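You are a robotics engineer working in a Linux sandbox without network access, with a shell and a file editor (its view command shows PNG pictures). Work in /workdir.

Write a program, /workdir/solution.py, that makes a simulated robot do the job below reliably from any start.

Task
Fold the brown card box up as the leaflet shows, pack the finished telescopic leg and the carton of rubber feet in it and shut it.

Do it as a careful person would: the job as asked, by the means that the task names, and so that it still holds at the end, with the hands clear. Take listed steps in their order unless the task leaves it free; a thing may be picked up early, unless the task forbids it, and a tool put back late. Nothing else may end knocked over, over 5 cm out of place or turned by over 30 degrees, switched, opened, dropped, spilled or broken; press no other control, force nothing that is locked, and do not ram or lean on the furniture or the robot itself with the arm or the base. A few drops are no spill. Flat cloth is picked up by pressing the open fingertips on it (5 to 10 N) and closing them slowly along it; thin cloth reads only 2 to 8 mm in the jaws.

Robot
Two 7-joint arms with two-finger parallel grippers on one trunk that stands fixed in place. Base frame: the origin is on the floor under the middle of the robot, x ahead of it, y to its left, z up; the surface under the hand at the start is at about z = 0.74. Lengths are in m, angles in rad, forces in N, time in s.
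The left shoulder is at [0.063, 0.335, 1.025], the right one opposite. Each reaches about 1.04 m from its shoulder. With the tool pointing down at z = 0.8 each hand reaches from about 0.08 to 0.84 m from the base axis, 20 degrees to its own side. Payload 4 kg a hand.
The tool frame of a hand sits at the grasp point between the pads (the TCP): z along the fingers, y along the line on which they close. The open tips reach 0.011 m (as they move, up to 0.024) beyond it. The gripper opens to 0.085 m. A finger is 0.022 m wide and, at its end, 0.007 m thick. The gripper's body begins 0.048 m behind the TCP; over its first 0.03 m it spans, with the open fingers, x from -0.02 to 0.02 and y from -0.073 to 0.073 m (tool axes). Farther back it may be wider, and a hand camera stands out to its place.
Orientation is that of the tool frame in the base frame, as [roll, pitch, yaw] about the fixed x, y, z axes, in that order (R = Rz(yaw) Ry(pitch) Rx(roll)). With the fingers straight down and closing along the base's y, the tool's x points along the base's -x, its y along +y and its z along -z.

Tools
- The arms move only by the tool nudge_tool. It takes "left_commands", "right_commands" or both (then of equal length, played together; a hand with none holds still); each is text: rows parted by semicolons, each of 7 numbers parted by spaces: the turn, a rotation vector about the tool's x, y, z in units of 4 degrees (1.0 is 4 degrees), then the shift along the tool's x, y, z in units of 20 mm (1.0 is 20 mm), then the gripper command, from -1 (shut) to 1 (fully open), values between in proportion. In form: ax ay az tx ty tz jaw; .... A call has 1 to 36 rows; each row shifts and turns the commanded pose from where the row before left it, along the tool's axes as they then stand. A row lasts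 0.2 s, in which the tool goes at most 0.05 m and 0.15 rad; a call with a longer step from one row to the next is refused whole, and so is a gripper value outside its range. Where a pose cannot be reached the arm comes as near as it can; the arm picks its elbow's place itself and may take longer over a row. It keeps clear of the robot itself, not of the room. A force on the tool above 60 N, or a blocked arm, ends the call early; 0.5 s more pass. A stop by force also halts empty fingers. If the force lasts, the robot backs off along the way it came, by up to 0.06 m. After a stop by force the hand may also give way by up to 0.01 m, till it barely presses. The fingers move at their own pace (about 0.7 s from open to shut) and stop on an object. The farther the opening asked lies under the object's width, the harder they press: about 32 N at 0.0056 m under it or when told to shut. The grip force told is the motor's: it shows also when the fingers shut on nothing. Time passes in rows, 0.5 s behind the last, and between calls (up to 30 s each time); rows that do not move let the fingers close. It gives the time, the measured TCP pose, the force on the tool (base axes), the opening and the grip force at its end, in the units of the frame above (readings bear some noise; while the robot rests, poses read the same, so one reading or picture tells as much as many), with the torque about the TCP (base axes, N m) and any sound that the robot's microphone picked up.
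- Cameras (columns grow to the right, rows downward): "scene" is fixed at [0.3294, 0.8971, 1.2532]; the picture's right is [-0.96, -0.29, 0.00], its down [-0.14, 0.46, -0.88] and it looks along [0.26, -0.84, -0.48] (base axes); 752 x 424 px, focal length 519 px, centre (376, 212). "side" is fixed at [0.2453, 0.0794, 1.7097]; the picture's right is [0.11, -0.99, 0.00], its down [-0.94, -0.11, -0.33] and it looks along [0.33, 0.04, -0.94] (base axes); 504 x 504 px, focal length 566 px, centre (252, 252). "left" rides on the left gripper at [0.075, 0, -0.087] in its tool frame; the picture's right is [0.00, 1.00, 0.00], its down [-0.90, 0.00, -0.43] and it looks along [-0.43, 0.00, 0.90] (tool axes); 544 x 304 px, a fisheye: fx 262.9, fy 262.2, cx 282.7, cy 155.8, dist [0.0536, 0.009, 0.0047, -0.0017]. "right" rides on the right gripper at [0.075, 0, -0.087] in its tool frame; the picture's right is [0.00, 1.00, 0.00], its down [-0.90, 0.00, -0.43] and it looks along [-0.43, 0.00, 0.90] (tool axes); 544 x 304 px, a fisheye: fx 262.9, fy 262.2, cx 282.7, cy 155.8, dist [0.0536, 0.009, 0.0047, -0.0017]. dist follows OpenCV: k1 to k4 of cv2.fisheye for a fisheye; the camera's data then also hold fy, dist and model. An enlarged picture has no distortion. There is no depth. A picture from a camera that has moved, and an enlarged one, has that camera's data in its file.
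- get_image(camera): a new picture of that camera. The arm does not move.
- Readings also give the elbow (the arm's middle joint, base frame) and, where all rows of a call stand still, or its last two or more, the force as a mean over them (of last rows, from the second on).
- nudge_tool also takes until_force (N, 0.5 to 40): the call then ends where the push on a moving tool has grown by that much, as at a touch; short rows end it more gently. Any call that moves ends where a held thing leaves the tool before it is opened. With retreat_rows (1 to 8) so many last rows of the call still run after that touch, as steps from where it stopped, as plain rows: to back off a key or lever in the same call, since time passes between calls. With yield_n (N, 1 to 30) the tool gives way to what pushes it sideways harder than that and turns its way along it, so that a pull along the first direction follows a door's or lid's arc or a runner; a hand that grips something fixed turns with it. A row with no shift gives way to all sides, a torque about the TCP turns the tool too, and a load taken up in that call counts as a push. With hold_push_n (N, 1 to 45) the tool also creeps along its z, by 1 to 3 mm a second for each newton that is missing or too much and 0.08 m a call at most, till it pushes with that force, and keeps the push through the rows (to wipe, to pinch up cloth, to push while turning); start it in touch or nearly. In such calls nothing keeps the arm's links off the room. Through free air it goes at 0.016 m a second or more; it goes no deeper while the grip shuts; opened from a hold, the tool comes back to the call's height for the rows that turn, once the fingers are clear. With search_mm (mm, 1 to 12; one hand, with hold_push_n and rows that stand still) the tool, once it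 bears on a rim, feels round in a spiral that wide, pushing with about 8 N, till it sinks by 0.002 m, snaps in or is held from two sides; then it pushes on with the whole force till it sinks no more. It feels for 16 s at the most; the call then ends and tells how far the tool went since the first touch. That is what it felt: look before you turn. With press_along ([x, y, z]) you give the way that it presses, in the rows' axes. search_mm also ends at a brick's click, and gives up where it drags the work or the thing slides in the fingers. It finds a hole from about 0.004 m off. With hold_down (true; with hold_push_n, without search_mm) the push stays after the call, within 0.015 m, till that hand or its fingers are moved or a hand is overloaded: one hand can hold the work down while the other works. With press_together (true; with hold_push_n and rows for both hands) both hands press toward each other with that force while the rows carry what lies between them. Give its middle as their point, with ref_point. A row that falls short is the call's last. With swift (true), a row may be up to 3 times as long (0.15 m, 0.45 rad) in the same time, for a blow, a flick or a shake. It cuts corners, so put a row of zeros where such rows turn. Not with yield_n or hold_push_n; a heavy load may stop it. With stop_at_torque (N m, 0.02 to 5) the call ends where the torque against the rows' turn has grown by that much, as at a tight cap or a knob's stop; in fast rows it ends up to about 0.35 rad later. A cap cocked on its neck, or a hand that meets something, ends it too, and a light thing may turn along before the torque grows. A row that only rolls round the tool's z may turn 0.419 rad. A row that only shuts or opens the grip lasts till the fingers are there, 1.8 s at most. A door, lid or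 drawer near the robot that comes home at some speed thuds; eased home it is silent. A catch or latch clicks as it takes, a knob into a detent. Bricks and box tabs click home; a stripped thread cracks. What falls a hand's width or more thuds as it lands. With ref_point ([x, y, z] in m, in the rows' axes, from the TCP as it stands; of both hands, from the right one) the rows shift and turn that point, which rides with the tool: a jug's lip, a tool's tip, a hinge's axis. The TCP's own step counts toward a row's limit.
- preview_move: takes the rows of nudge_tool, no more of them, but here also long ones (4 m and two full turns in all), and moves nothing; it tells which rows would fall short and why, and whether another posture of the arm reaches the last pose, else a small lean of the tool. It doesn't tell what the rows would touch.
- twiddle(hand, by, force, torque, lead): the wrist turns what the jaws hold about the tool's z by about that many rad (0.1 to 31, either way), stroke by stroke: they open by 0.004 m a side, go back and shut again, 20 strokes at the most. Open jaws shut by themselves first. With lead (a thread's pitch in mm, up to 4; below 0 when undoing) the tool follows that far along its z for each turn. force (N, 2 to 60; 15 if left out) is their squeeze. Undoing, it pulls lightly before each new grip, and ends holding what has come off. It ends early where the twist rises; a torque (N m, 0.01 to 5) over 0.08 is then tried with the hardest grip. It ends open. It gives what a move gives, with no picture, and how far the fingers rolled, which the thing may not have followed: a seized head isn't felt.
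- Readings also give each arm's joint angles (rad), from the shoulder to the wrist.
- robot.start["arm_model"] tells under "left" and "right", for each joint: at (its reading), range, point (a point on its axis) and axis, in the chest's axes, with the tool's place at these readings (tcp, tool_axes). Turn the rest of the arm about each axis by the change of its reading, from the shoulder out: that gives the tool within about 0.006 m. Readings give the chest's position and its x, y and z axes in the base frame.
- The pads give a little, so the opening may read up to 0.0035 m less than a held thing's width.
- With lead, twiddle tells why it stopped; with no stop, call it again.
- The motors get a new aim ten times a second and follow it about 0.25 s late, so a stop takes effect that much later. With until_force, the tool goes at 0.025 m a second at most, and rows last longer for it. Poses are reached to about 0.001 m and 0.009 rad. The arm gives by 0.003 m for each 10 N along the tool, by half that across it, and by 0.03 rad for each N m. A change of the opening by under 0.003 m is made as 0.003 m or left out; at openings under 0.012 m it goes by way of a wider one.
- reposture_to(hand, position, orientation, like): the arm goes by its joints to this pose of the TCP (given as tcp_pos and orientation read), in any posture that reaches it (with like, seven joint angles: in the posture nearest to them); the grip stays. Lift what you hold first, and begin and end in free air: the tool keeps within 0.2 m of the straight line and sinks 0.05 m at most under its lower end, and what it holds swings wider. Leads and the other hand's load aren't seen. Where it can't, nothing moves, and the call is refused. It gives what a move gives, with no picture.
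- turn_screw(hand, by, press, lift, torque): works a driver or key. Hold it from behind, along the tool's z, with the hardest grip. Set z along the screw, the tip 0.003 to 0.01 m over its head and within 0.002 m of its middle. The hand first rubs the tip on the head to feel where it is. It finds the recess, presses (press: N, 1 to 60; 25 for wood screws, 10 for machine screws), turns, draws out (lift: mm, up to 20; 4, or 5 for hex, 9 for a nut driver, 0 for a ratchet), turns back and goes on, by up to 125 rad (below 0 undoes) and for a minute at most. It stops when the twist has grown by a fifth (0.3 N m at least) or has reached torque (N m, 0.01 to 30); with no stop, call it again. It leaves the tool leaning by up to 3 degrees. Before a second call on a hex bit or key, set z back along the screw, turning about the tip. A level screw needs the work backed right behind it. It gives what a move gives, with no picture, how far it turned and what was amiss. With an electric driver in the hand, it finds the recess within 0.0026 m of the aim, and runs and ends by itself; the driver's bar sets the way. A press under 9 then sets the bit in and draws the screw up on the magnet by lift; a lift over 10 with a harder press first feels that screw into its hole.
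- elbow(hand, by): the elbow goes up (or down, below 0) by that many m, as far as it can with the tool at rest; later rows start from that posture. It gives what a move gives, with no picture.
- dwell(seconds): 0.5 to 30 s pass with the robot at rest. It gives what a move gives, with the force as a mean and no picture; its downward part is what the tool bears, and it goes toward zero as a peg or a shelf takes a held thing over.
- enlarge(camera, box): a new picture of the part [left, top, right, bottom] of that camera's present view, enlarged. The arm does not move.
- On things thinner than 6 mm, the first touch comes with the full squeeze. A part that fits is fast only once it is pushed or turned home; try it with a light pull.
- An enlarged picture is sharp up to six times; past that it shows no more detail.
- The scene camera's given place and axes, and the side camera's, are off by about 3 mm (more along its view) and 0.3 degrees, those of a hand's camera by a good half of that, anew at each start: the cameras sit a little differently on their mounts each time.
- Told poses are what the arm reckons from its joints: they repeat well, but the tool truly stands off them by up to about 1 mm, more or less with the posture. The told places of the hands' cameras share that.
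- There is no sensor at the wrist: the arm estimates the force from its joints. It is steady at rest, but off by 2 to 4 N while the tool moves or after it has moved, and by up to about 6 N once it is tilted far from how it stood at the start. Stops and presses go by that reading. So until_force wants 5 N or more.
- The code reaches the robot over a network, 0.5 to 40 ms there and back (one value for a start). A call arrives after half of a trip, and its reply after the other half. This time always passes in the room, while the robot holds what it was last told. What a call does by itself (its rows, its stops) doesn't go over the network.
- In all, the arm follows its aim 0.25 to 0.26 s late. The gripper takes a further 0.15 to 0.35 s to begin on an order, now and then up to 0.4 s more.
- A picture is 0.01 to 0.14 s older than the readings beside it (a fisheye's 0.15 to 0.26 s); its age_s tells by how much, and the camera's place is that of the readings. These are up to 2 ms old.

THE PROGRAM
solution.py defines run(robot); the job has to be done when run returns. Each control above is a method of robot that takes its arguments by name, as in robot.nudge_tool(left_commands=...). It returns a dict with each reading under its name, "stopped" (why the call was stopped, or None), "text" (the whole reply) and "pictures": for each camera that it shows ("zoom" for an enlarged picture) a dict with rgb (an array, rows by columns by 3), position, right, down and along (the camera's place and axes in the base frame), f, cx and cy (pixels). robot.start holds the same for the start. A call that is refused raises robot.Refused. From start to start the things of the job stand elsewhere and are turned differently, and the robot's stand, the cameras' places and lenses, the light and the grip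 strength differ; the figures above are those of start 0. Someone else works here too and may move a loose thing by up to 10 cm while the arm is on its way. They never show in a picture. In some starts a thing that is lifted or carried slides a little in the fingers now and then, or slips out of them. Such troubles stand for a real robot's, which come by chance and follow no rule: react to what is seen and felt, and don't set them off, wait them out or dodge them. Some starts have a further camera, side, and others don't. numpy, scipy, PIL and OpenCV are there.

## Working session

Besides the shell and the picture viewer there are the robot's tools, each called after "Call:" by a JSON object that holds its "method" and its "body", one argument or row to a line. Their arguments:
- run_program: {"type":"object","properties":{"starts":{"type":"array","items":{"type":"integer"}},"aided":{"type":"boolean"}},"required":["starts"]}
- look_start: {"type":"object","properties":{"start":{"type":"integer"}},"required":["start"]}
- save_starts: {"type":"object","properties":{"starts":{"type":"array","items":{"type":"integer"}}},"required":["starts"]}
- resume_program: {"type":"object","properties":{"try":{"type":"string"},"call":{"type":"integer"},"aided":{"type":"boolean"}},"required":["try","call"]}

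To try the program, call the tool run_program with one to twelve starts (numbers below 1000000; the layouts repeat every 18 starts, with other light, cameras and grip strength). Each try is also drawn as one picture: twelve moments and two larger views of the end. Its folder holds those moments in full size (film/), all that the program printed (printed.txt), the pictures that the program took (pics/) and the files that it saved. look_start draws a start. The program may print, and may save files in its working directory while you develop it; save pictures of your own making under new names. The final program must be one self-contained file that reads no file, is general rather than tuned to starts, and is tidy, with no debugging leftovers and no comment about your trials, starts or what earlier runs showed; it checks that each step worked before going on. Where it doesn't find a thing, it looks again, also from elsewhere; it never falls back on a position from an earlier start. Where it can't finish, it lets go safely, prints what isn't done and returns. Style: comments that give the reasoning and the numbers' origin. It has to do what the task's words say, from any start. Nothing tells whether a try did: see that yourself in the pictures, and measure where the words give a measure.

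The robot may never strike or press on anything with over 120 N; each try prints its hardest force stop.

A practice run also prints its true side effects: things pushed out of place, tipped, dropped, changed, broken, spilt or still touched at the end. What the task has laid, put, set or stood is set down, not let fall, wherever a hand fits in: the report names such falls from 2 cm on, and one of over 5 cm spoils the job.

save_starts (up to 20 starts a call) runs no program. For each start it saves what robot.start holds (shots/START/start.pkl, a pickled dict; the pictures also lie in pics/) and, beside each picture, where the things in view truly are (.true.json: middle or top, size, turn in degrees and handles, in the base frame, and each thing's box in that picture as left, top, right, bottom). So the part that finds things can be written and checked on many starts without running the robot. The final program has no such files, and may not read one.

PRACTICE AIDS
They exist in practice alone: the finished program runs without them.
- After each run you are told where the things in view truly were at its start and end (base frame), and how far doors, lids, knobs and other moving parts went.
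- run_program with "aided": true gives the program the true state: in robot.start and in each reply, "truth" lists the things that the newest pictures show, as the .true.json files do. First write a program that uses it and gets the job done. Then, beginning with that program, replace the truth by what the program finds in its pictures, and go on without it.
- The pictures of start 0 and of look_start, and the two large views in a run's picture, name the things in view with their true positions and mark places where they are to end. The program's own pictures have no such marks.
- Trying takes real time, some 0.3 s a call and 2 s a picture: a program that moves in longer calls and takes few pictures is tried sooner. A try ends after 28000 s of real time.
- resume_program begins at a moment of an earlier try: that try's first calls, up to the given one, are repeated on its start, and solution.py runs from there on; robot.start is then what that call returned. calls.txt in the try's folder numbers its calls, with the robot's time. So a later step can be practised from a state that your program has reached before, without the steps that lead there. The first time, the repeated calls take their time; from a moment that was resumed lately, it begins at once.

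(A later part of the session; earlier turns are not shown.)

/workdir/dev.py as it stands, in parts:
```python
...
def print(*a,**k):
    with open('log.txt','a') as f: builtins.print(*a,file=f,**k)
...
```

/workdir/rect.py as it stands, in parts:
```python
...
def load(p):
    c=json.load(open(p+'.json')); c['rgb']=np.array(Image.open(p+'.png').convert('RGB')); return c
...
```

View /workdir/v1.png

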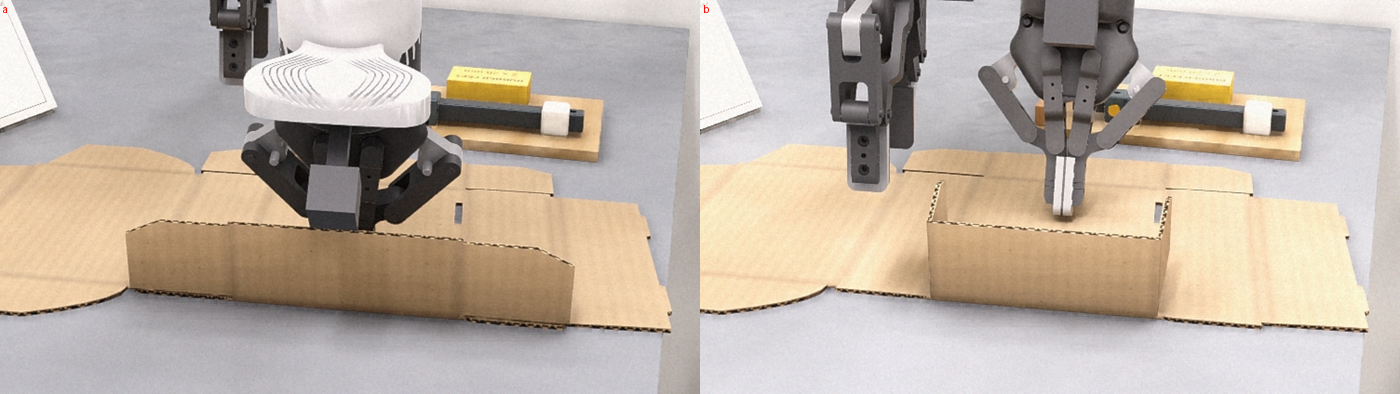

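```bash
cd /workdir; ls; cat dev.py; cat steps.py; cat solution.py
```

```text
__pycache__
dev.py
last.sh
m_scene0.png
m_scene1.png
m_side0.png
m_side1.png
mos.py
pics
rect.py
runs
shots
solution.py
start0
steps.py
v1.png
v2.png
import numpy as np, time
from scipy.spatial.transform import Rotation as Rot, Slerp
from PIL import Image
np.set_printoptions(precision=4,suppress=True,linewidth=200)
H=('left','right')
import builtins
def print(*a,**k):
    with open('log.txt','a') as f: builtins.print(*a,file=f,**k)
def rz(a): return Rot.from_euler('z',a,degrees=True).as_matrix()
def rax(ax,a): return Rot.from_rotvec(np.radians(a)*np.array(ax,float)/np.linalg.norm(ax)).as_matrix()
def unit(v): v=np.array(v,float); return v/np.linalg.norm(v)
def tool(z,x):
    z=unit(z); x=np.array(x,float); x=unit(x-z*(x@z)); return np.stack([x,np.cross(z,x),z],1)
def tip(w):  # reach of the tips beyond the TCP
    return np.interp(w,[0,0.02,0.04,0.06,0.085],[0.024,0.0238,0.022,0.0186,0.011])
class Rig:
    def __init__(s,robot):
        s.r=robot; s.truth={}; s.jaw={}; s.take(robot.start); s.cmd={}
        for h in H:
            s.cmd[h]=s.pose(h); s.jaw[h]=round(float(np.clip(s.last[h+'_gripper_width']/0.085*2-1,-1,1)),2)
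            if s.jaw[h]<-0.9: s.jaw[h]=-1
    def take(s,r):
        if 'clock' in r: s.last=r
        t=r.get('truth')
        if t:
            if isinstance(t,dict): t=t.get('things',t)
            s.fresh=set()
            for k in t: n=k['name'].replace('brown card box ',''); s.truth[n]=k; s.fresh.add(n)
        return r
    def pose(s,h): return np.array(s.last[h+'_tcp_pos']),Rot.from_euler('xyz',s.last[h+'_orientation']).as_matrix()
    def F(s,h): return np.array(s.last[h+'_contact_force'])
    def go(s,left=None,right=None,v=0.15,w=0.6,pad=0,**kw):
        """each: list of (p,R,jaw); equal lengths"""
        way={h:x for h,x in (('left',left),('right',right)) if x is not None}
        way={h:(x if isinstance(x,list) else [x]) for h,x in way.items()}
        cur={h:s.cmd[h] for h in way}; seq={h:[] for h in way}; jaw=dict(s.jaw)
        for i in range(len(next(iter(way.values())))):
            n=1; tg={}
            for h in way:
                p,R,*j=way[h][i]; p=cur[h][0] if p is None else np.array(p,float); R=cur[h][1] if R is None else R
                if j and j[0] is not None: jaw[h]=j[0]
                rv=Rot.from_matrix(cur[h][1].T@R).as_rotvec(); tg[h]=(p,R,rv)
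                n=max(n,int(np.ceil(np.linalg.norm(p-cur[h][0])/(v*0.2)-1e-6)),int(np.ceil(np.linalg.norm(rv)/(w*0.2)-1e-6)))
            for h in way:
                p,R,rv=tg[h]
                for k in range(1,n+1): seq[h].append((cur[h][0]+(p-cur[h][0])*k/n,cur[h][1]@Rot.from_rotvec(rv*k/n).as_matrix(),jaw[h]))
                cur[h]=(p,R)
        for h in way: seq[h]+= [seq[h][-1]]*pad
        N=len(next(iter(seq.values())))
        for a in range(0,N,36):
            args={}
            for h in way:
                p0,R0=s.base(h); rows=[]
                for p,R,j in seq[h][a:a+36]:
                    rows.append(' '.join('%.4f'%x for x in [*(Rot.from_matrix(R0.T@R).as_rotvec()/np.radians(4)),*(R0.T@(p-p0)/0.02),j])); p0,R0=p,R
                args[h+'_commands']='; '.join(rows); s.cmd[h]=(p0,R0); s.jaw[h]=j
            t=time.time(); r=s.take(s.r.nudge_tool(**args,**kw)); s.dt=time.time()-t
            ex=[l for l in r['text'].split('\n') if not l.startswith(('clock','left_','right_','chest','left joints','right joints','stopped'))]
            if ex: print('  TEXT',' | '.join(ex)[:400])
            if r['stopped'] or 'hold_push_n' in kw:
                for h in H: s.cmd[h]=s.pose(h)
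            if r['stopped']: print('  STOP',r['stopped'][11:60]); break
        return r
    def base(s,h): return s.cmd[h]
    def box(s):
        b=s.truth['brown card box']; return np.array([*b['centre'][:2],0.74]),rz(b['yaw']+90)
    def look(s,cam='side'): return s.take(s.r.get_image(camera=cam))
    def show(s,tag=''):
        b=s.truth.get('brown card box')
        ab=lambda n:''.join(w[0] for w in n.split())
        f=lambda v:' '.join('%.1f'%x for x in v)
        o,B=s.frame if hasattr(s,'frame') else s.box()
        print(tag,*['%s(%s)F(%s)'%(h[0].upper(),f(B.T@(s.pose(h)[0]+s.pose(h)[1][:,2]*tip(s.last[h+'_gripper_width'])-o)*1000),' '.join('%.0f'%x for x in B.T@s.F(h))) for h in H],
          'box',*(B.T@(np.array(b['centre'])-o)*1000).round().astype(int),int(b['yaw']+90),b['tilt'],' '.join('%s=%.1f'%(ab(n),t['now']) for n,t in sorted(s.truth.items()) if 'now' in t and n in s.fresh and abs(t['now'])>0.5))
    def zoom(s,cam,P,size,name):
        from rect import proj
        c=s.r.start['pictures'].get(cam) or s.look(cam)['pictures'][cam]
        q=proj(c,np.array(P)); d=c['f']*size/2/np.linalg.norm(np.array(P)-c['position']); h,w=c['rgb'].shape[:2]
        dx=d*w/h
        r=s.take(s.r.enlarge(camera=cam,box=[int(max(0,q[0]-dx)),int(max(0,q[1]-d)),int(min(w,q[0]+dx)),int(min(h,q[1]+d))]))
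        Image.fromarray(r['pictures']['zoom']['rgb']).save(name+'.png')

class Arm:
    def __init__(s,m,chest,axes):
        A=np.array(axes).T
        s.at=np.array(m['at']); s.lim=np.array(m['range']); s.pt=np.array(m['point'])@A.T+chest; s.ax=np.array(m['axis'])@A.T
        s.ax/=np.linalg.norm(s.ax,axis=1)[:,None]
        s.tcp=A@np.array(m['tcp'])+chest; s.R=Rot.from_matrix(A@np.array(m['tool_axes']).T).as_matrix()
    def fk(s,q):
        Rs=Rot.from_rotvec(s.ax*(np.array(q)-s.at)[:,None]).as_matrix()
        R=np.eye(3); t=np.zeros(3); P=[];A=[]
        for i in range(7):
            P.append(R@s.pt[i]+t); A.append(R@s.ax[i]); t=t+R@(s.pt[i]-Rs[i]@s.pt[i]); R=R@Rs[i]
        return R@s.tcp+t,R@s.R,np.array(P),np.array(A)
    def ik(s,p,R,q0,wt=np.array([.3,.3,1,.3,.6,.3,.05]),it=80):
        q=np.array(q0,float)
        for k in range(it):
            p1,R1,P,A=s.fk(q)
            e=np.r_[p-p1,0.3*Rot.from_matrix(R@R1.T).as_rotvec()]
            J=np.vstack([np.cross(A,p1-P).T,0.3*A.T]); Ji=J.T@np.linalg.inv(J@J.T+1e-5*np.eye(6))
            mid=s.lim.mean(1); half=(s.lim[:,1]-s.lim[:,0])/2; x=(q-mid)/half
            gr=-(wt*x+2*x**7)*0.3*(k<it-8)
            d=Ji@e+gr-Ji@(J@gr); q=np.clip(q+d*min(1,0.4/np.abs(d).max()),s.lim[:,0],s.lim[:,1])
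        return q,np.linalg.norm(e)
    def best(s,p,R):
        out=[]
        az=np.arctan2(*(p-0.31*R[:,2]-s.pt[1])[[1,0]])*s.ax[0][2]
        for j7 in (-2,0,2):
            q,e=s.ik(p,R,[az,0.5,0,1.5,0,1.2,j7],it=50)
            x=(q-s.lim.mean(1))/((s.lim[:,1]-s.lim[:,0])/2)
            out.append((e*1000+np.abs(x).max()+0.3*abs(x[2]),tuple(q)))
        return np.array(min(out)[1]),min(out)[0]
def arms():
    import pickle
    st=pickle.load(open('/workdir/shots/0/start.pkl','rb'))
    return {h:Arm(st['arm_model'][h],np.array(st['chest position']),st['chest axes']) for h in H}
ARM=arms()
def repose(s,h,p,R,q=None):
    if q is None: q,c=ARM[h].best(p,R)
    r=s.take(s.r.reposture_to(hand=h,position=[float(x) for x in p],orientation=[float(x) for x in Rot.from_matrix(R).as_euler('xyz')],like=[float(x) for x in q]))
    s.cmd[h]=(np.array(p),R)
    print('  repose',h,q.round(2),np.array(r[h+'_joint angles']).round(2),r['stopped'],((s.pose(h)[0]-p)*1000).round(1))
Rig.repose=repose
from dev import *
HAND={1:'left',-1:'right'}
PIV={'left side':(0,96.5),'right side':(0,-96.5),'back wall':(66.5,0),'front wall':(-66.5,0)}
class Job(Rig):
    def see(s,pic=False):
        if pic: s.look()
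        b=s.truth['brown card box']; a=np.radians(b['yaw']+90); c=np.array(b['centre'][:2])
        m=[(PIV[n],s.truth[n]['pivot'][:2]) for n in PIV if n in s.fresh]+[((0,0),c)]
        if len(m)>=4:
            A=np.array([x[0] for x in m])/1000; Q=np.array([x[1] for x in m]); am,qm=A.mean(0),Q.mean(0); A=A-am; Q=Q-qm
            a=np.arctan2((A[:,0]*Q[:,1]-A[:,1]*Q[:,0]).sum(),(A*Q).sum()); c=qm-rz(np.degrees(a))[:2,:2]@am
        s.frame=(np.array([*c,0.74]),rz(np.degrees(a))); s.U,s.V,s.Z=s.frame[1].T
    def ang(s,n): return s.truth[n]['now']
    def W(s,u,v,z): return s.frame[0]+s.frame[1]@np.array([u,v,z])/1000
    def T(s,p,R,gap=0):
        """tip-centre pose in box frame (mm) -> TCP pose"""
        R=s.frame[1]@R; return (s.W(*p)-R[:,2]*tip(gap/1000),R,gap/42.5-1)
    def tipat(s,h):
        p,R=s.pose(h); return s.frame[1].T@(p+R[:,2]*tip(s.last[h+'_gripper_width'])-s.frame[0])*1000
    def mv(s,h,way,**k): return s.go(**{h:way},**k)
    def rel(s,h,d,**k): return s.mv(h,(s.cmd[h][0]+s.frame[1]@np.array(d)/1000,None),**k)
    def wait(s,t): s.take(s.r.dwell(seconds=t))
    def hold(s,h,u,v,R,n=25):
        s.mv(h,[s.T((u,v,90),R),s.T((u,v,14),R)])
        s.mv(h,s.T((u,v,-5),R),until_force=8,v=0.015)
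        s.mv(h,(None,None),pad=4,hold_push_n=n,hold_down=True,press_along=list(s.cmd[h][1].T@[0,0,-1.]))
    def up(s,h,z=110):
        p=s.tipat(h); s.rel(h,(0,0,max(0,z-p[2])))
X,Y,Z=np.eye(3)
def holdR(sg): return tool(rax(X,-20*sg)@-Z,sg*Y)
def side(g,sg):
    h=HAND[sg]; R=tool(-Z,sg*Y); name=h+' side'; L=53.5
    arc=lambda a,r,off=0:np.array([0,sg*(96.5+r*np.cos(np.radians(a))+off*np.sin(np.radians(a))),1.5+r*np.sin(np.radians(a))-off*np.cos(np.radians(a))])
    out=np.array([0,sg*11,0])
    for rep in range(3):
        g.mv(h,[g.T((0,sg*168,80),R),g.T((0,sg*168,8),R)])
        g.mv(h,g.T((0,sg*168,-6),R),until_force=6,v=0.01)
        g.rel(h,(0,0,0.3)); g.rel(h,(0,-sg*20,0),until_force=5,v=0.01); g.show('edge')
        a0=g.ang(name); p=g.tipat(h); d=p-arc(a0,L,1.2)
        if a0<4:
            g.mv(h,[g.T(arc(a,L-5.5,1.2)+d,R) for a in range(0,46,5)],v=0.04); g.show('pry')
            g.rel(h,(0,0,15))
        else:
            g.mv(h,[g.T(arc(a,L-5.5,1.2)+d,R) for a in [a0]+list(range(int(a0)+5,90,6))]+[g.T(arc(a,38,1.5)+out,R) for a in (100,110,120,128,135)],v=0.05); g.wait(5); g.show('fold')
            g.mv(h,[g.T(arc(a,38,1.5)+out,R) for a in (120,100,80,65)],v=0.08); g.show('free'); break
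    g.up(h)
def ear(g,sg,e,phi=150):
    h=HAND[sg]; R=tool(-Z,X); G=62; z=18; r=45
    def P(a,gap):
        a_=np.radians(a); cu=r*np.cos(a_)+1.5*np.sin(a_); cv=-r*np.sin(a_)+1.5*np.cos(a_)
        back=10*np.clip((100-a)/20,0,1)
        return g.T((e*(63.5+cu+11),sg*(96.5+cv+back+gap/2),z),R,gap)
    p0=P(-25,G); g.mv(h,[(p0[0]+[0,0,0.075],*p0[1:]),p0])
    g.mv(h,[P(a,G) for a in range(-10,91,10)],v=0.08); g.show('ear90')
    g.mv(h,[P(a,G) for a in range(100,121,10)],v=0.08); g.show('ear120')
    gap=lambda a:r*np.sin(np.radians(a))+3
    g.mv(h,[P(a,gap(a)) for a in np.linspace(125,phi,4)],v=0.04); g.wait(5); g.show('ear150')
    g.mv(h,[P(120,G)],v=0.05,pad=3)
    g.mv(h,[P(a,G) for a in range(110,60,-10)],v=0.08); g.up(h,80); g.show('free')
import sys; sys.path.insert(0,'/workdir')
from steps import *
def run(robot):
    g=Job(robot); g.see()
    g.repose('left',*g.T((0,168,180),tool(-Z,Y))[:2]); g.repose('right',*g.T((0,-60,180),holdR(-1))[:2])
    g.hold('right',0,-45,holdR(-1)); g.see(); side(g,1)
    g.mv('right',[g.T((0,-45,90),holdR(-1)),g.T((0,-168,90),tool(-Z,-Y))])
    g.hold('left',0,45,holdR(1)); g.see(1); side(g,-1)
    for e in (-1,1): g.see(); ear(g,-1,e)
    g.zoom('scene',g.W(0,0,30),0.25,'a')
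    g.mv('left',[g.T((0,45,90),holdR(1)),g.T((0,150,100),tool(-Z,X))])
    g.hold('right',0,-30,holdR(-1))
    for e in (-1,1): g.see(); ear(g,1,e)
    g.see(1); g.zoom('scene',g.W(0,0,30),0.25,'b'); g.show('end')
```

View /workdir/start0/pics/000_scene.png

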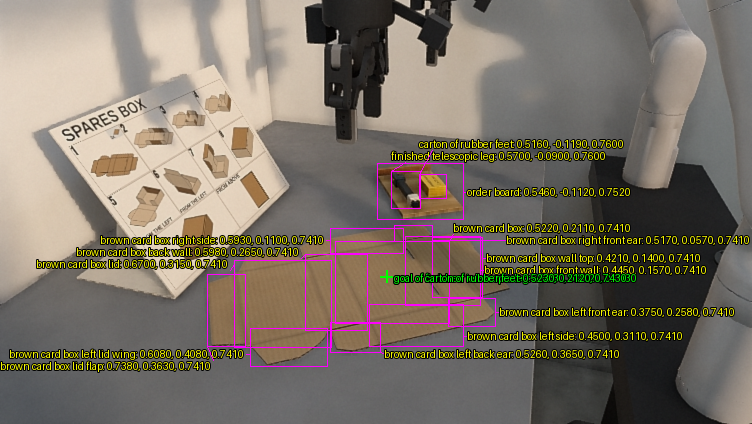

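```bash
cd /workdir; ./last.sh; ls runs; cat runs/012_start8/calls.txt | cut -c1-220 | head -70; cat rect.py mos.py last.sh
```

```text
/workdir/runs/012_start8
  repose left [ 0.08  0.28  0.06  1.88 -0.02  0.98 -1.73] [ 0.08  0.28  0.05  1.88 -0.02  0.98 -1.74] None [-0.1 -0.1  0.3]
  repose right [ 0.57  0.63 -0.09  1.39 -0.3   0.99 -1.9 ] [ 0.59  0.62 -0.06  1.39 -0.33  0.99 -1.89] None [-0.1  0.3 -0.9]
  STOP row 6 (right hand): the force on the tool changed
  STOP row 6 (left hand): the force on the tool changed 
  STOP row 6 (left hand): the force on the tool changed 
edge L(-0.3 160.4 0.7)F(-2 0 -2) R(0.7 -45.4 5.8)F(-8 -6 24) box 0 0 1 9 0 
pry L(-0.1 147.0 36.0)F(1 9 4) R(0.8 -45.4 5.8)F(-8 -6 24) box 0 0 1 9 0 ls=42.2
  STOP row 6 (left hand): the force on the tool changed 
  STOP row 8 (left hand): the force on the tool changed 
edge L(0.4 158.6 0.4)F(-1 2 1) R(1.2 -45.3 6.0)F(-7 -5 24) box 0 0 1 9 0 ls=15.9
fold L(0.5 82.5 29.3)F(-0 1 -1) R(1.4 -45.2 6.0)F(-7 -5 24) box 0 0 1 9 0 ls=134.1
free L(-0.6 125.4 34.9)F(-1 -2 1) R(1.5 -45.2 6.0)F(-7 -5 24) box 1 1 1 9 0 ls=77.6
  STOP row 6 (left hand): the force on the tool changed 
  STOP row 7 (right hand): the force on the tool changed
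  STOP row 7 (right hand): the force on the tool changed
edge L(0.7 44.6 6.1)F(-6 3 24) R(-0.8 -160.7 0.3)F(-0 -2 -2) box 0 0 1 9 0 ls=77.5
pry L(0.8 44.6 6.1)F(-6 3 24) R(-0.4 -142.6 34.4)F(-0 0 -1) box 0 0 1 9 0 ls=77.5
  STOP row 7 (right hand): the force on the tool changed
  STOP row 7 (right hand): the force on the tool changed
edge L(0.9 44.6 6.1)F(-6 3 24) R(0.7 -160.8 0.5)F(0 -0 0) box 1 -1 1 9 0 ls=77.5
pry L(1.0 44.6 6.1)F(-5 3 24) R(0.5 -142.1 34.2)F(1 -1 -1) box 1 -1 1 9 0 ls=77.5
  STOP row 7 (right hand): the force on the tool changed
  STOP row 7 (right hand): the force on the tool changed
edge L(1.1 44.6 6.1)F(-5 3 24) R(-0.3 -160.9 -0.1)F(-1 -1 -1) box 1 -1 1 9 0 ls=77.5
pry L(1.1 44.6 6.1)F(-5 3 24) R(0.2 -141.5 34.7)F(-0 -2 -1) box 1 -1 1 9 0 ls=77.5
ear90 L(0.1 44.7 5.9)F(-5 3 24) R(-76.5 -87.1 17.6)F(0 -2 -1) box 0 0 1 9 0 ls=77.5
ear120 L(0.2 44.7 5.9)F(-5 3 24) R(-53.0 -87.6 18.7)F(-0 0 -1) box 0 0 1 9 0 ls=77.5
ear150 L(0.3 44.7 5.9)F(-5 3 24) R(-36.1 -85.5 18.3)F(0 -0 -0) box 0 0 1 9 0 ls=77.5
free L(0.3 44.6 6.0)F(-5 3 24) R(-91.3 -96.4 80.6)F(1 -1 -1) box 0 0 1 9 0 ls=77.5
ear90 L(0.4 44.5 6.0)F(-5 3 24) R(75.7 -87.8 17.9)F(0 -1 -1) box 0 0 1 9 0 ls=77.5
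ear120 L(0.4 44.5 6.0)F(-4 2 24) R(53.3 -88.2 17.5)F(1 -1 -1) box 0 0 1 9 0 ls=77.5
ear150 L(0.5 44.5 6.0)F(-4 2 24) R(36.1 -85.7 17.3)F(1 -0 -1) box 0 0 1 9 0 ls=77.5
free L(0.6 44.5 6.0)F(-5 2 23) R(90.6 -96.3 80.7)F(-0 -1 -2) box 0 0 1 9 0 ls=77.5
  STOP row 6 (right hand): the force on the tool changed
ear90 L(-76.2 87.3 17.7)F(-1 -1 -2) R(0.9 -30.5 5.9)F(-8 -6 26) box 1 1 1 9 0 lfe=88.4 ls=87.8
ear120 L(-53.1 88.1 17.9)F(-2 -1 2) R(1.0 -30.5 5.9)F(-8 -6 26) box 1 1 1 9 0 lfe=117.6 ls=82.8
ear150 L(-35.9 85.6 17.4)F(-1 1 -2) R(2.4 -29.9 5.8)F(-6 -4 25) box 2 1 1 8 0 lfe=147.5 ls=89.9
free L(-90.2 95.7 78.5)F(-1 1 -0) R(2.5 -29.8 5.8)F(-6 -4 25) box 2 1 1 8 0 lfe=85.9 ls=77.8
ear90 L(77.1 87.8 17.1)F(0 2 0) R(1.0 -30.7 5.8)F(-6 -4 25) box 0 0 1 8 0 lbe=88.9 lfe=85.9 ls=88.7
ear120 L(54.3 88.0 16.9)F(1 -1 1) R(1.0 -30.7 5.8)F(-6 -4 25) box 0 0 1 9 0 lbe=118.3 lfe=85.9 ls=83.9
ear150 L(37.3 85.9 16.9)F(1 -1 0) R(1.1 -30.6 5.8)F(-5 -3 25) box 0 0 1 9 0 lbe=149.7 lfe=85.9 ls=88.6
free L(92.1 96.2 80.0)F(-1 -1 1) R(1.4 -30.5 5.9)F(-5 -3 24) box 0 0 1 9 0 lbe=87.2 lfe=85.8 ls=78.0
end L(92.2 95.6 80.0)F(-1 -1 1) R(1.0 -30.6 5.9)F(-5 -3 24) box 0 0 1 9 0 lbe=87.2 lfe=85.8 ls=78.0
002_start5
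003_start3
004_start3
005_start3
006_start8
007_start8
008_start8
009_start8
010_start8
011_start8
012_start8
1 12.8 s reposture_to
2 26.2 s reposture_to
3 28.1 s nudge_tool
4 29.9 s nudge_tool
5 31.4 s nudge_tool
6 33.4 s nudge_tool
7 35.2 s nudge_tool
8 35.9 s nudge_tool
9 37.7 s nudge_tool
10 40.2 s nudge_tool
11 40.9 s nudge_tool
12 42.4 s nudge_tool
13 44.3 s nudge_tool
14 45.0 s nudge_tool
15 47.0 s nudge_tool
16 51.4 s nudge_tool
17 56.9 s dwell
18 58.4 s nudge_tool
19 59.5 s nudge_tool
20 61.4 s nudge_tool
21 63.1 s nudge_tool
22 64.8 s nudge_tool
23 66.3 s nudge_tool
24 66.3 s get_image
25 67.8 s nudge_tool
26 69.8 s nudge_tool
27 70.5 s nudge_tool
28 72.4 s nudge_tool
29 74.9 s nudge_tool
30 75.7 s nudge_tool
31 77.2 s nudge_tool
32 79.1 s nudge_tool
33 79.8 s nudge_tool
34 81.8 s nudge_tool
35 84.3 s nudge_tool
36 85.0 s nudge_tool
37 86.5 s nudge_tool
38 88.5 s nudge_tool
39 89.2 s nudge_tool
40 91.2 s nudge_tool
41 93.7 s nudge_tool
42 94.5 s nudge_tool
43 95.6 s nudge_tool
44 99.5 s nudge_tool
45 102.2 s nudge_tool
46 103.4 s nudge_tool
47 105.0 s nudge_tool
48 110.6 s dwell
49 112.1 s nudge_tool
50 113.6 s nudge_tool
51 114.9 s nudge_tool
52 117.6 s nudge_tool
53 121.1 s nudge_tool
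54 122.4 s nudge_tool
55 123.9 s nudge_tool
56 129.4 s dwell
57 131.7 s nudge_tool
58 133.2 s nudge_tool
59 134.3 s nudge_tool
60 134.4 s enlarge
61 138.6 s nudge_tool
62 142.5 s nudge_tool
63 144.3 s nudge_tool
64 145.8 s nudge_tool
65 147.7 s nudge_tool
66 150.6 s nudge_tool
67 151.7 s nudge_tool
68 153.2 s nudge_tool
69 158.8 s dwell
70 160.3 s nudge_tool
import numpy as np, cv2, json
from PIL import Image
def load(p):
    c=json.load(open(p+'.json')); c['rgb']=np.array(Image.open(p+'.png').convert('RGB')); return c
def proj(c,P):
    d=P-np.array(c['position']); x=d@np.array(c['right']); y=d@np.array(c['down']); z=d@np.array(c['along'])
    if c.get('model')=='fisheye':
        r=np.hypot(x,y); th=np.arctan2(r,z); k=c['dist']; t2=th*th
        s=th*(1+t2*(k[0]+t2*(k[1]+t2*(k[2]+t2*k[3]))))/np.maximum(r,1e-9)
        return np.stack([c['cx']+c['f']*x*s,c['cy']+c['fy']*y*s],-1)
    return np.stack([c['cx']+c['f']*x/z,c['cy']+c['f']*y/z],-1)
if __name__=='__main__':
    c=load('runs/002_start5/pics/005_zoom')
    S=3000
    u=np.arange(-0.2,0.31,1/S); v=np.arange(0.17,-0.17,-1/S)
    U,V=np.meshgrid(u,v); a=np.radians(-0.3)
    P=np.stack([0.401+U*np.cos(a)-V*np.sin(a),0.141+U*np.sin(a)+V*np.cos(a),0*U+0.743],-1)
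    m=(proj(c,P)-0.5).astype(np.float32)
    im=cv2.remap(c['rgb'],m[...,0],m[...,1],cv2.INTER_CUBIC)
    im=np.clip(im*1.4,0,255).astype(np.uint8)
    for x in np.arange(-0.2,0.31,0.02):
        X=int(round((x+0.2)*S)); im[:,X]=im[:,X]*0.7; cv2.putText(im,'%d'%round(x*1000),(X+2,12),0,0.4,(0,0,255))
    for y in np.arange(-0.16,0.17,0.02):
        Y=int(round((0.17-y)*S)); im[Y]=im[Y]*0.7; cv2.putText(im,'%d'%round(y*1000),(2,Y-2),0,0.4,(0,0,255))
    Image.fromarray(im).save('v1.png')
import sys,glob,os
from PIL import Image, ImageDraw
a=sys.argv[1:]; cols=int(a[0]); w=int(a[1]); d=sorted(glob.glob('/workdir/runs/*'))[-1]
fs=[]
for n in a[2:]: fs+=sorted(glob.glob(n if '/' in n and os.path.exists(n.split('/')[0]) and not n.startswith('pics') else d+'/'+n+'.png'))
ims=[Image.open(f).convert('RGB') for f in fs]; ims=[i.resize((w,int(w*i.height/i.width)),Image.LANCZOS) for i in ims]; h=max(i.height for i in ims)
M=Image.new('RGB',(cols*w,h*((len(ims)+cols-1)//cols)))
for k,i in enumerate(ims): ImageDraw.Draw(i).text((3,3),os.path.basename(fs[k])[:-4],fill=(255,0,0)); M.paste(i,(k%cols*w,k//cols*h))
M.save('/workdir/v1.png')
#!/bin/bash
d=$(ls -d /workdir/runs/* | tail -1); echo $d; cat $d/log.txt | sed ':a;N;$!ba;s/\n     box/ | box/g' | cut -c1-${1:-220}
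```

```bash
cd /workdir; ls pics start0/pics shots/8 shots/8/pics; python3 -c "
import json
d=json.load(open('shots/8/pics/000_side.true.json'))
print(json.dumps(d)[:6000])"
```

```text
pics:

shots/8:
pics
start.pkl

shots/8/pics:
000_left.json
000_left.png
000_left.true.json
000_right.json
000_right.png
000_right.true.json
000_scene.json
000_scene.png
000_scene.true.json
000_side.json
000_side.png
000_side.true.json

start0/pics:
000_left.json
000_left.png
000_right.json
000_right.png
000_scene.json
000_scene.png
000_side.json
000_side.png
{"time_s": 0.0, "things": [{"name": "brown card box", "centre": [0.463, 0.151, 0.741], "size": [0.193, 0.133, 0.003], "yaw": -81.0, "tilt": 0, "foot_top_z": [0.74, 0.743], "box": [194, 243, 296, 343]}, {"name": "finished telescopic leg", "centre": [0.431, -0.073, 0.76], "size": [0.163, 0.024, 0.022], "yaw": 3.0, "tilt": 0, "foot_top_z": [0.749, 0.771], "box": [306, 216, 359, 271]}, {"name": "brown card box inside", "top": [0.465, 0.151, 0.743], "size": [0.166, 0.096], "yaw": -81.0}, {"name": "carton of rubber feet", "centre": [0.43, -0.136, 0.76], "size": [0.064, 0.04, 0.023], "yaw": 3.0, "tilt": 0, "foot_top_z": [0.749, 0.772], "box": [336, 211, 369, 244]}, {"name": "brown card box left back ear", "centre": [0.535, 0.287, 0.741], "handles": [[0.559, 0.28, 0.741]], "moves": "turns", "axis": [0.15, -0.99, 0.0], "pivot": [0.506, 0.283, 0.741], "now": 0.0, "shut_open": [90.0, 0.0], "box": [163, 285, 193, 318]}, {"name": "brown card box left side", "centre": [0.444, 0.273, 0.741], "moves": "turns", "axis": [0.99, 0.15, 0.0], "pivot": [0.448, 0.246, 0.741], "now": 0.0, "shut_open": [90.0, 0.0], "box": [177, 302, 235, 360]}, {"name": "order board", "centre": [0.439, -0.105, 0.752], "size": [0.13, 0.2, 0.025], "yaw": -87.0, "tilt": 0, "foot_top_z":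 [0.74, 0.765], "box": [290, 186, 389, 284]}, {"name": "brown card box left lid wing", "centre": [0.628, 0.289, 0.741], "handles": [[0.638, 0.309, 0.741]], "moves": "turns", "axis": [0.99, 0.15, 0.0], "pivot": [0.628, 0.27, 0.741], "now": 0.0, "shut_open": [90.0, 0.0], "box": [137, 250, 177, 285]}, {"name": "brown card box left front ear", "centre": [0.353, 0.258, 0.741], "handles": [[0.332, 0.244, 0.741]], "moves": "turns", "axis": [-0.15, 0.99, 0.0], "pivot": [0.381, 0.264, 0.741], "now": -0.0, "shut_open": [90.0, 0.0], "box": [218, 343, 254, 376]}, {"name": "brown card box back wall", "centre": [0.555, 0.165, 0.741], "moves": "turns", "axis": [0.15, -0.99, 0.0], "pivot": [0.529, 0.161, 0.741], "now": -0.0, "shut_open": [90.0, 0.0], "box": [177, 228, 254, 300]}, {"name": "brown card box right side", "centre": [0.482, 0.029, 0.741], "moves": "turns", "axis": [-0.99, -0.15, 0.0], "pivot": [0.478, 0.056, 0.741], "now": 0.0, "shut_open": [90.0, 0.0], "box": [255, 229, 311, 280]}, {"name": "brown card box lid", "centre": [0.642, 0.179, 0.741], "moves": "turns", "axis": [0.15, -0.99, 0.0], "pivot": [0.581, 0.169, 0.741], "now": -0.0, "shut_open": [90.0, 0.0], "box": [143, 197, 236, 283]}, {"name": "brown card box right back ear", "centre": [0.573, 0.043, 0.741], "handles": [[0.595, 0.051, 0.741]], "moves": "turns", "axis": [0.15, -0.99, 0.0], "pivot": [0.544, 0.038, 0.741], "now": 0.0, "shut_open": [90.0, 0.0], "box": [238, 216, 270, 243]}, {"name": "brown card box right front ear", "centre": [0.39, 0.015, 0.741], "handles": [[0.367, 0.016, 0.741]], "moves": "turns", "axis": [-0.15, 0.99, 0.0], "pivot": [0.419, 0.019, 0.741], "now": -0.0, "shut_open": [90.0, 0.0], "box": [296, 265, 327, 297]}, {"name": "brown card box front wall", "centre": [0.371, 0.137, 0.741], "moves": "turns",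 "axis": [-0.15, 0.99, 0.0], "pivot": [0.397, 0.141, 0.741], "now": -0.0, "shut_open": [90.0, 0.0], "box": [236, 281, 314, 361]}, {"name": "brown card box lid flap", "centre": [0.724, 0.191, 0.741], "handles": [[0.739, 0.194, 0.741]], "moves": "turns", "axis": [0.15, -0.99, 0.0], "pivot": [0.703, 0.188, 0.741], "now": 0.0, "shut_open": [90.0, 0.0], "box": [136, 190, 199, 246]}]}
```

```bash
cd /workdir; ls runs/*/pics | head -60; ls runs/002_start5 runs/003_start3
```

```text
runs/002_start5/pics:
000_left.json
000_left.png
000_right.json
000_right.png
000_scene.json
000_scene.png
000_side.json
000_side.png
001_zoom.json
001_zoom.png
002_zoom.json
002_zoom.png
003_zoom.json
003_zoom.png
004_zoom.json
004_zoom.png
005_zoom.json
005_zoom.png
006_zoom.json
006_zoom.png
007_zoom.json
007_zoom.png
008_zoom.json
008_zoom.png

runs/003_start3/pics:
000_left.json
000_left.png
000_right.json
000_right.png
000_scene.json
000_scene.png
000_side.json
000_side.png
006_side.json
006_side.png

runs/004_start3/pics:
000_left.json
000_left.png
000_right.json
000_right.png
000_scene.json
000_scene.png
000_side.json
000_side.png
010_zoom.json
010_zoom.png
021_zoom.json
021_zoom.png
037_zoom.json
037_zoom.png

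runs/005_start3/pics:
000_left.json
000_left.png
000_right.json
000_right.png
000_scene.json
runs/002_start5:
b0.png
b1.png
b2.png
calls.txt
film
film.png
l0.png
l1.png
l2.png
l3.png
o.png
pics
printed.txt
solution.py

runs/003_start3:
calls.txt
film
film.png
pics
printed.txt
solution.py
```

View /workdir/runs/012_start8/b.png

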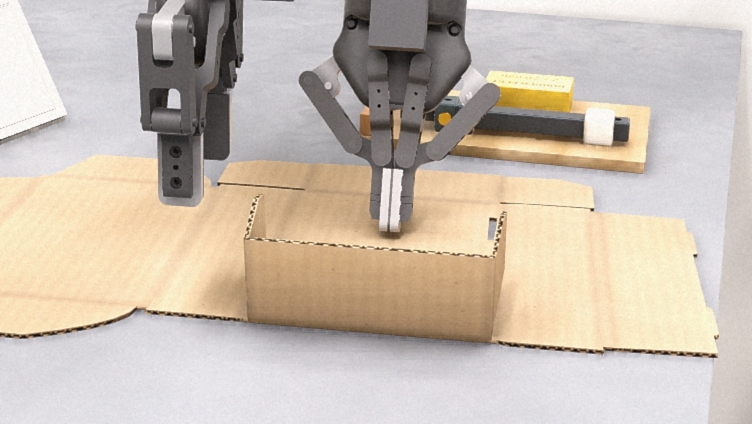

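```bash
cd /workdir; python3 mos.py 2 750 runs/002_start5/l0.png runs/002_start5/l1.png runs/002_start5/l2.png runs/002_start5/l3.png
```

```text
(no output)
```

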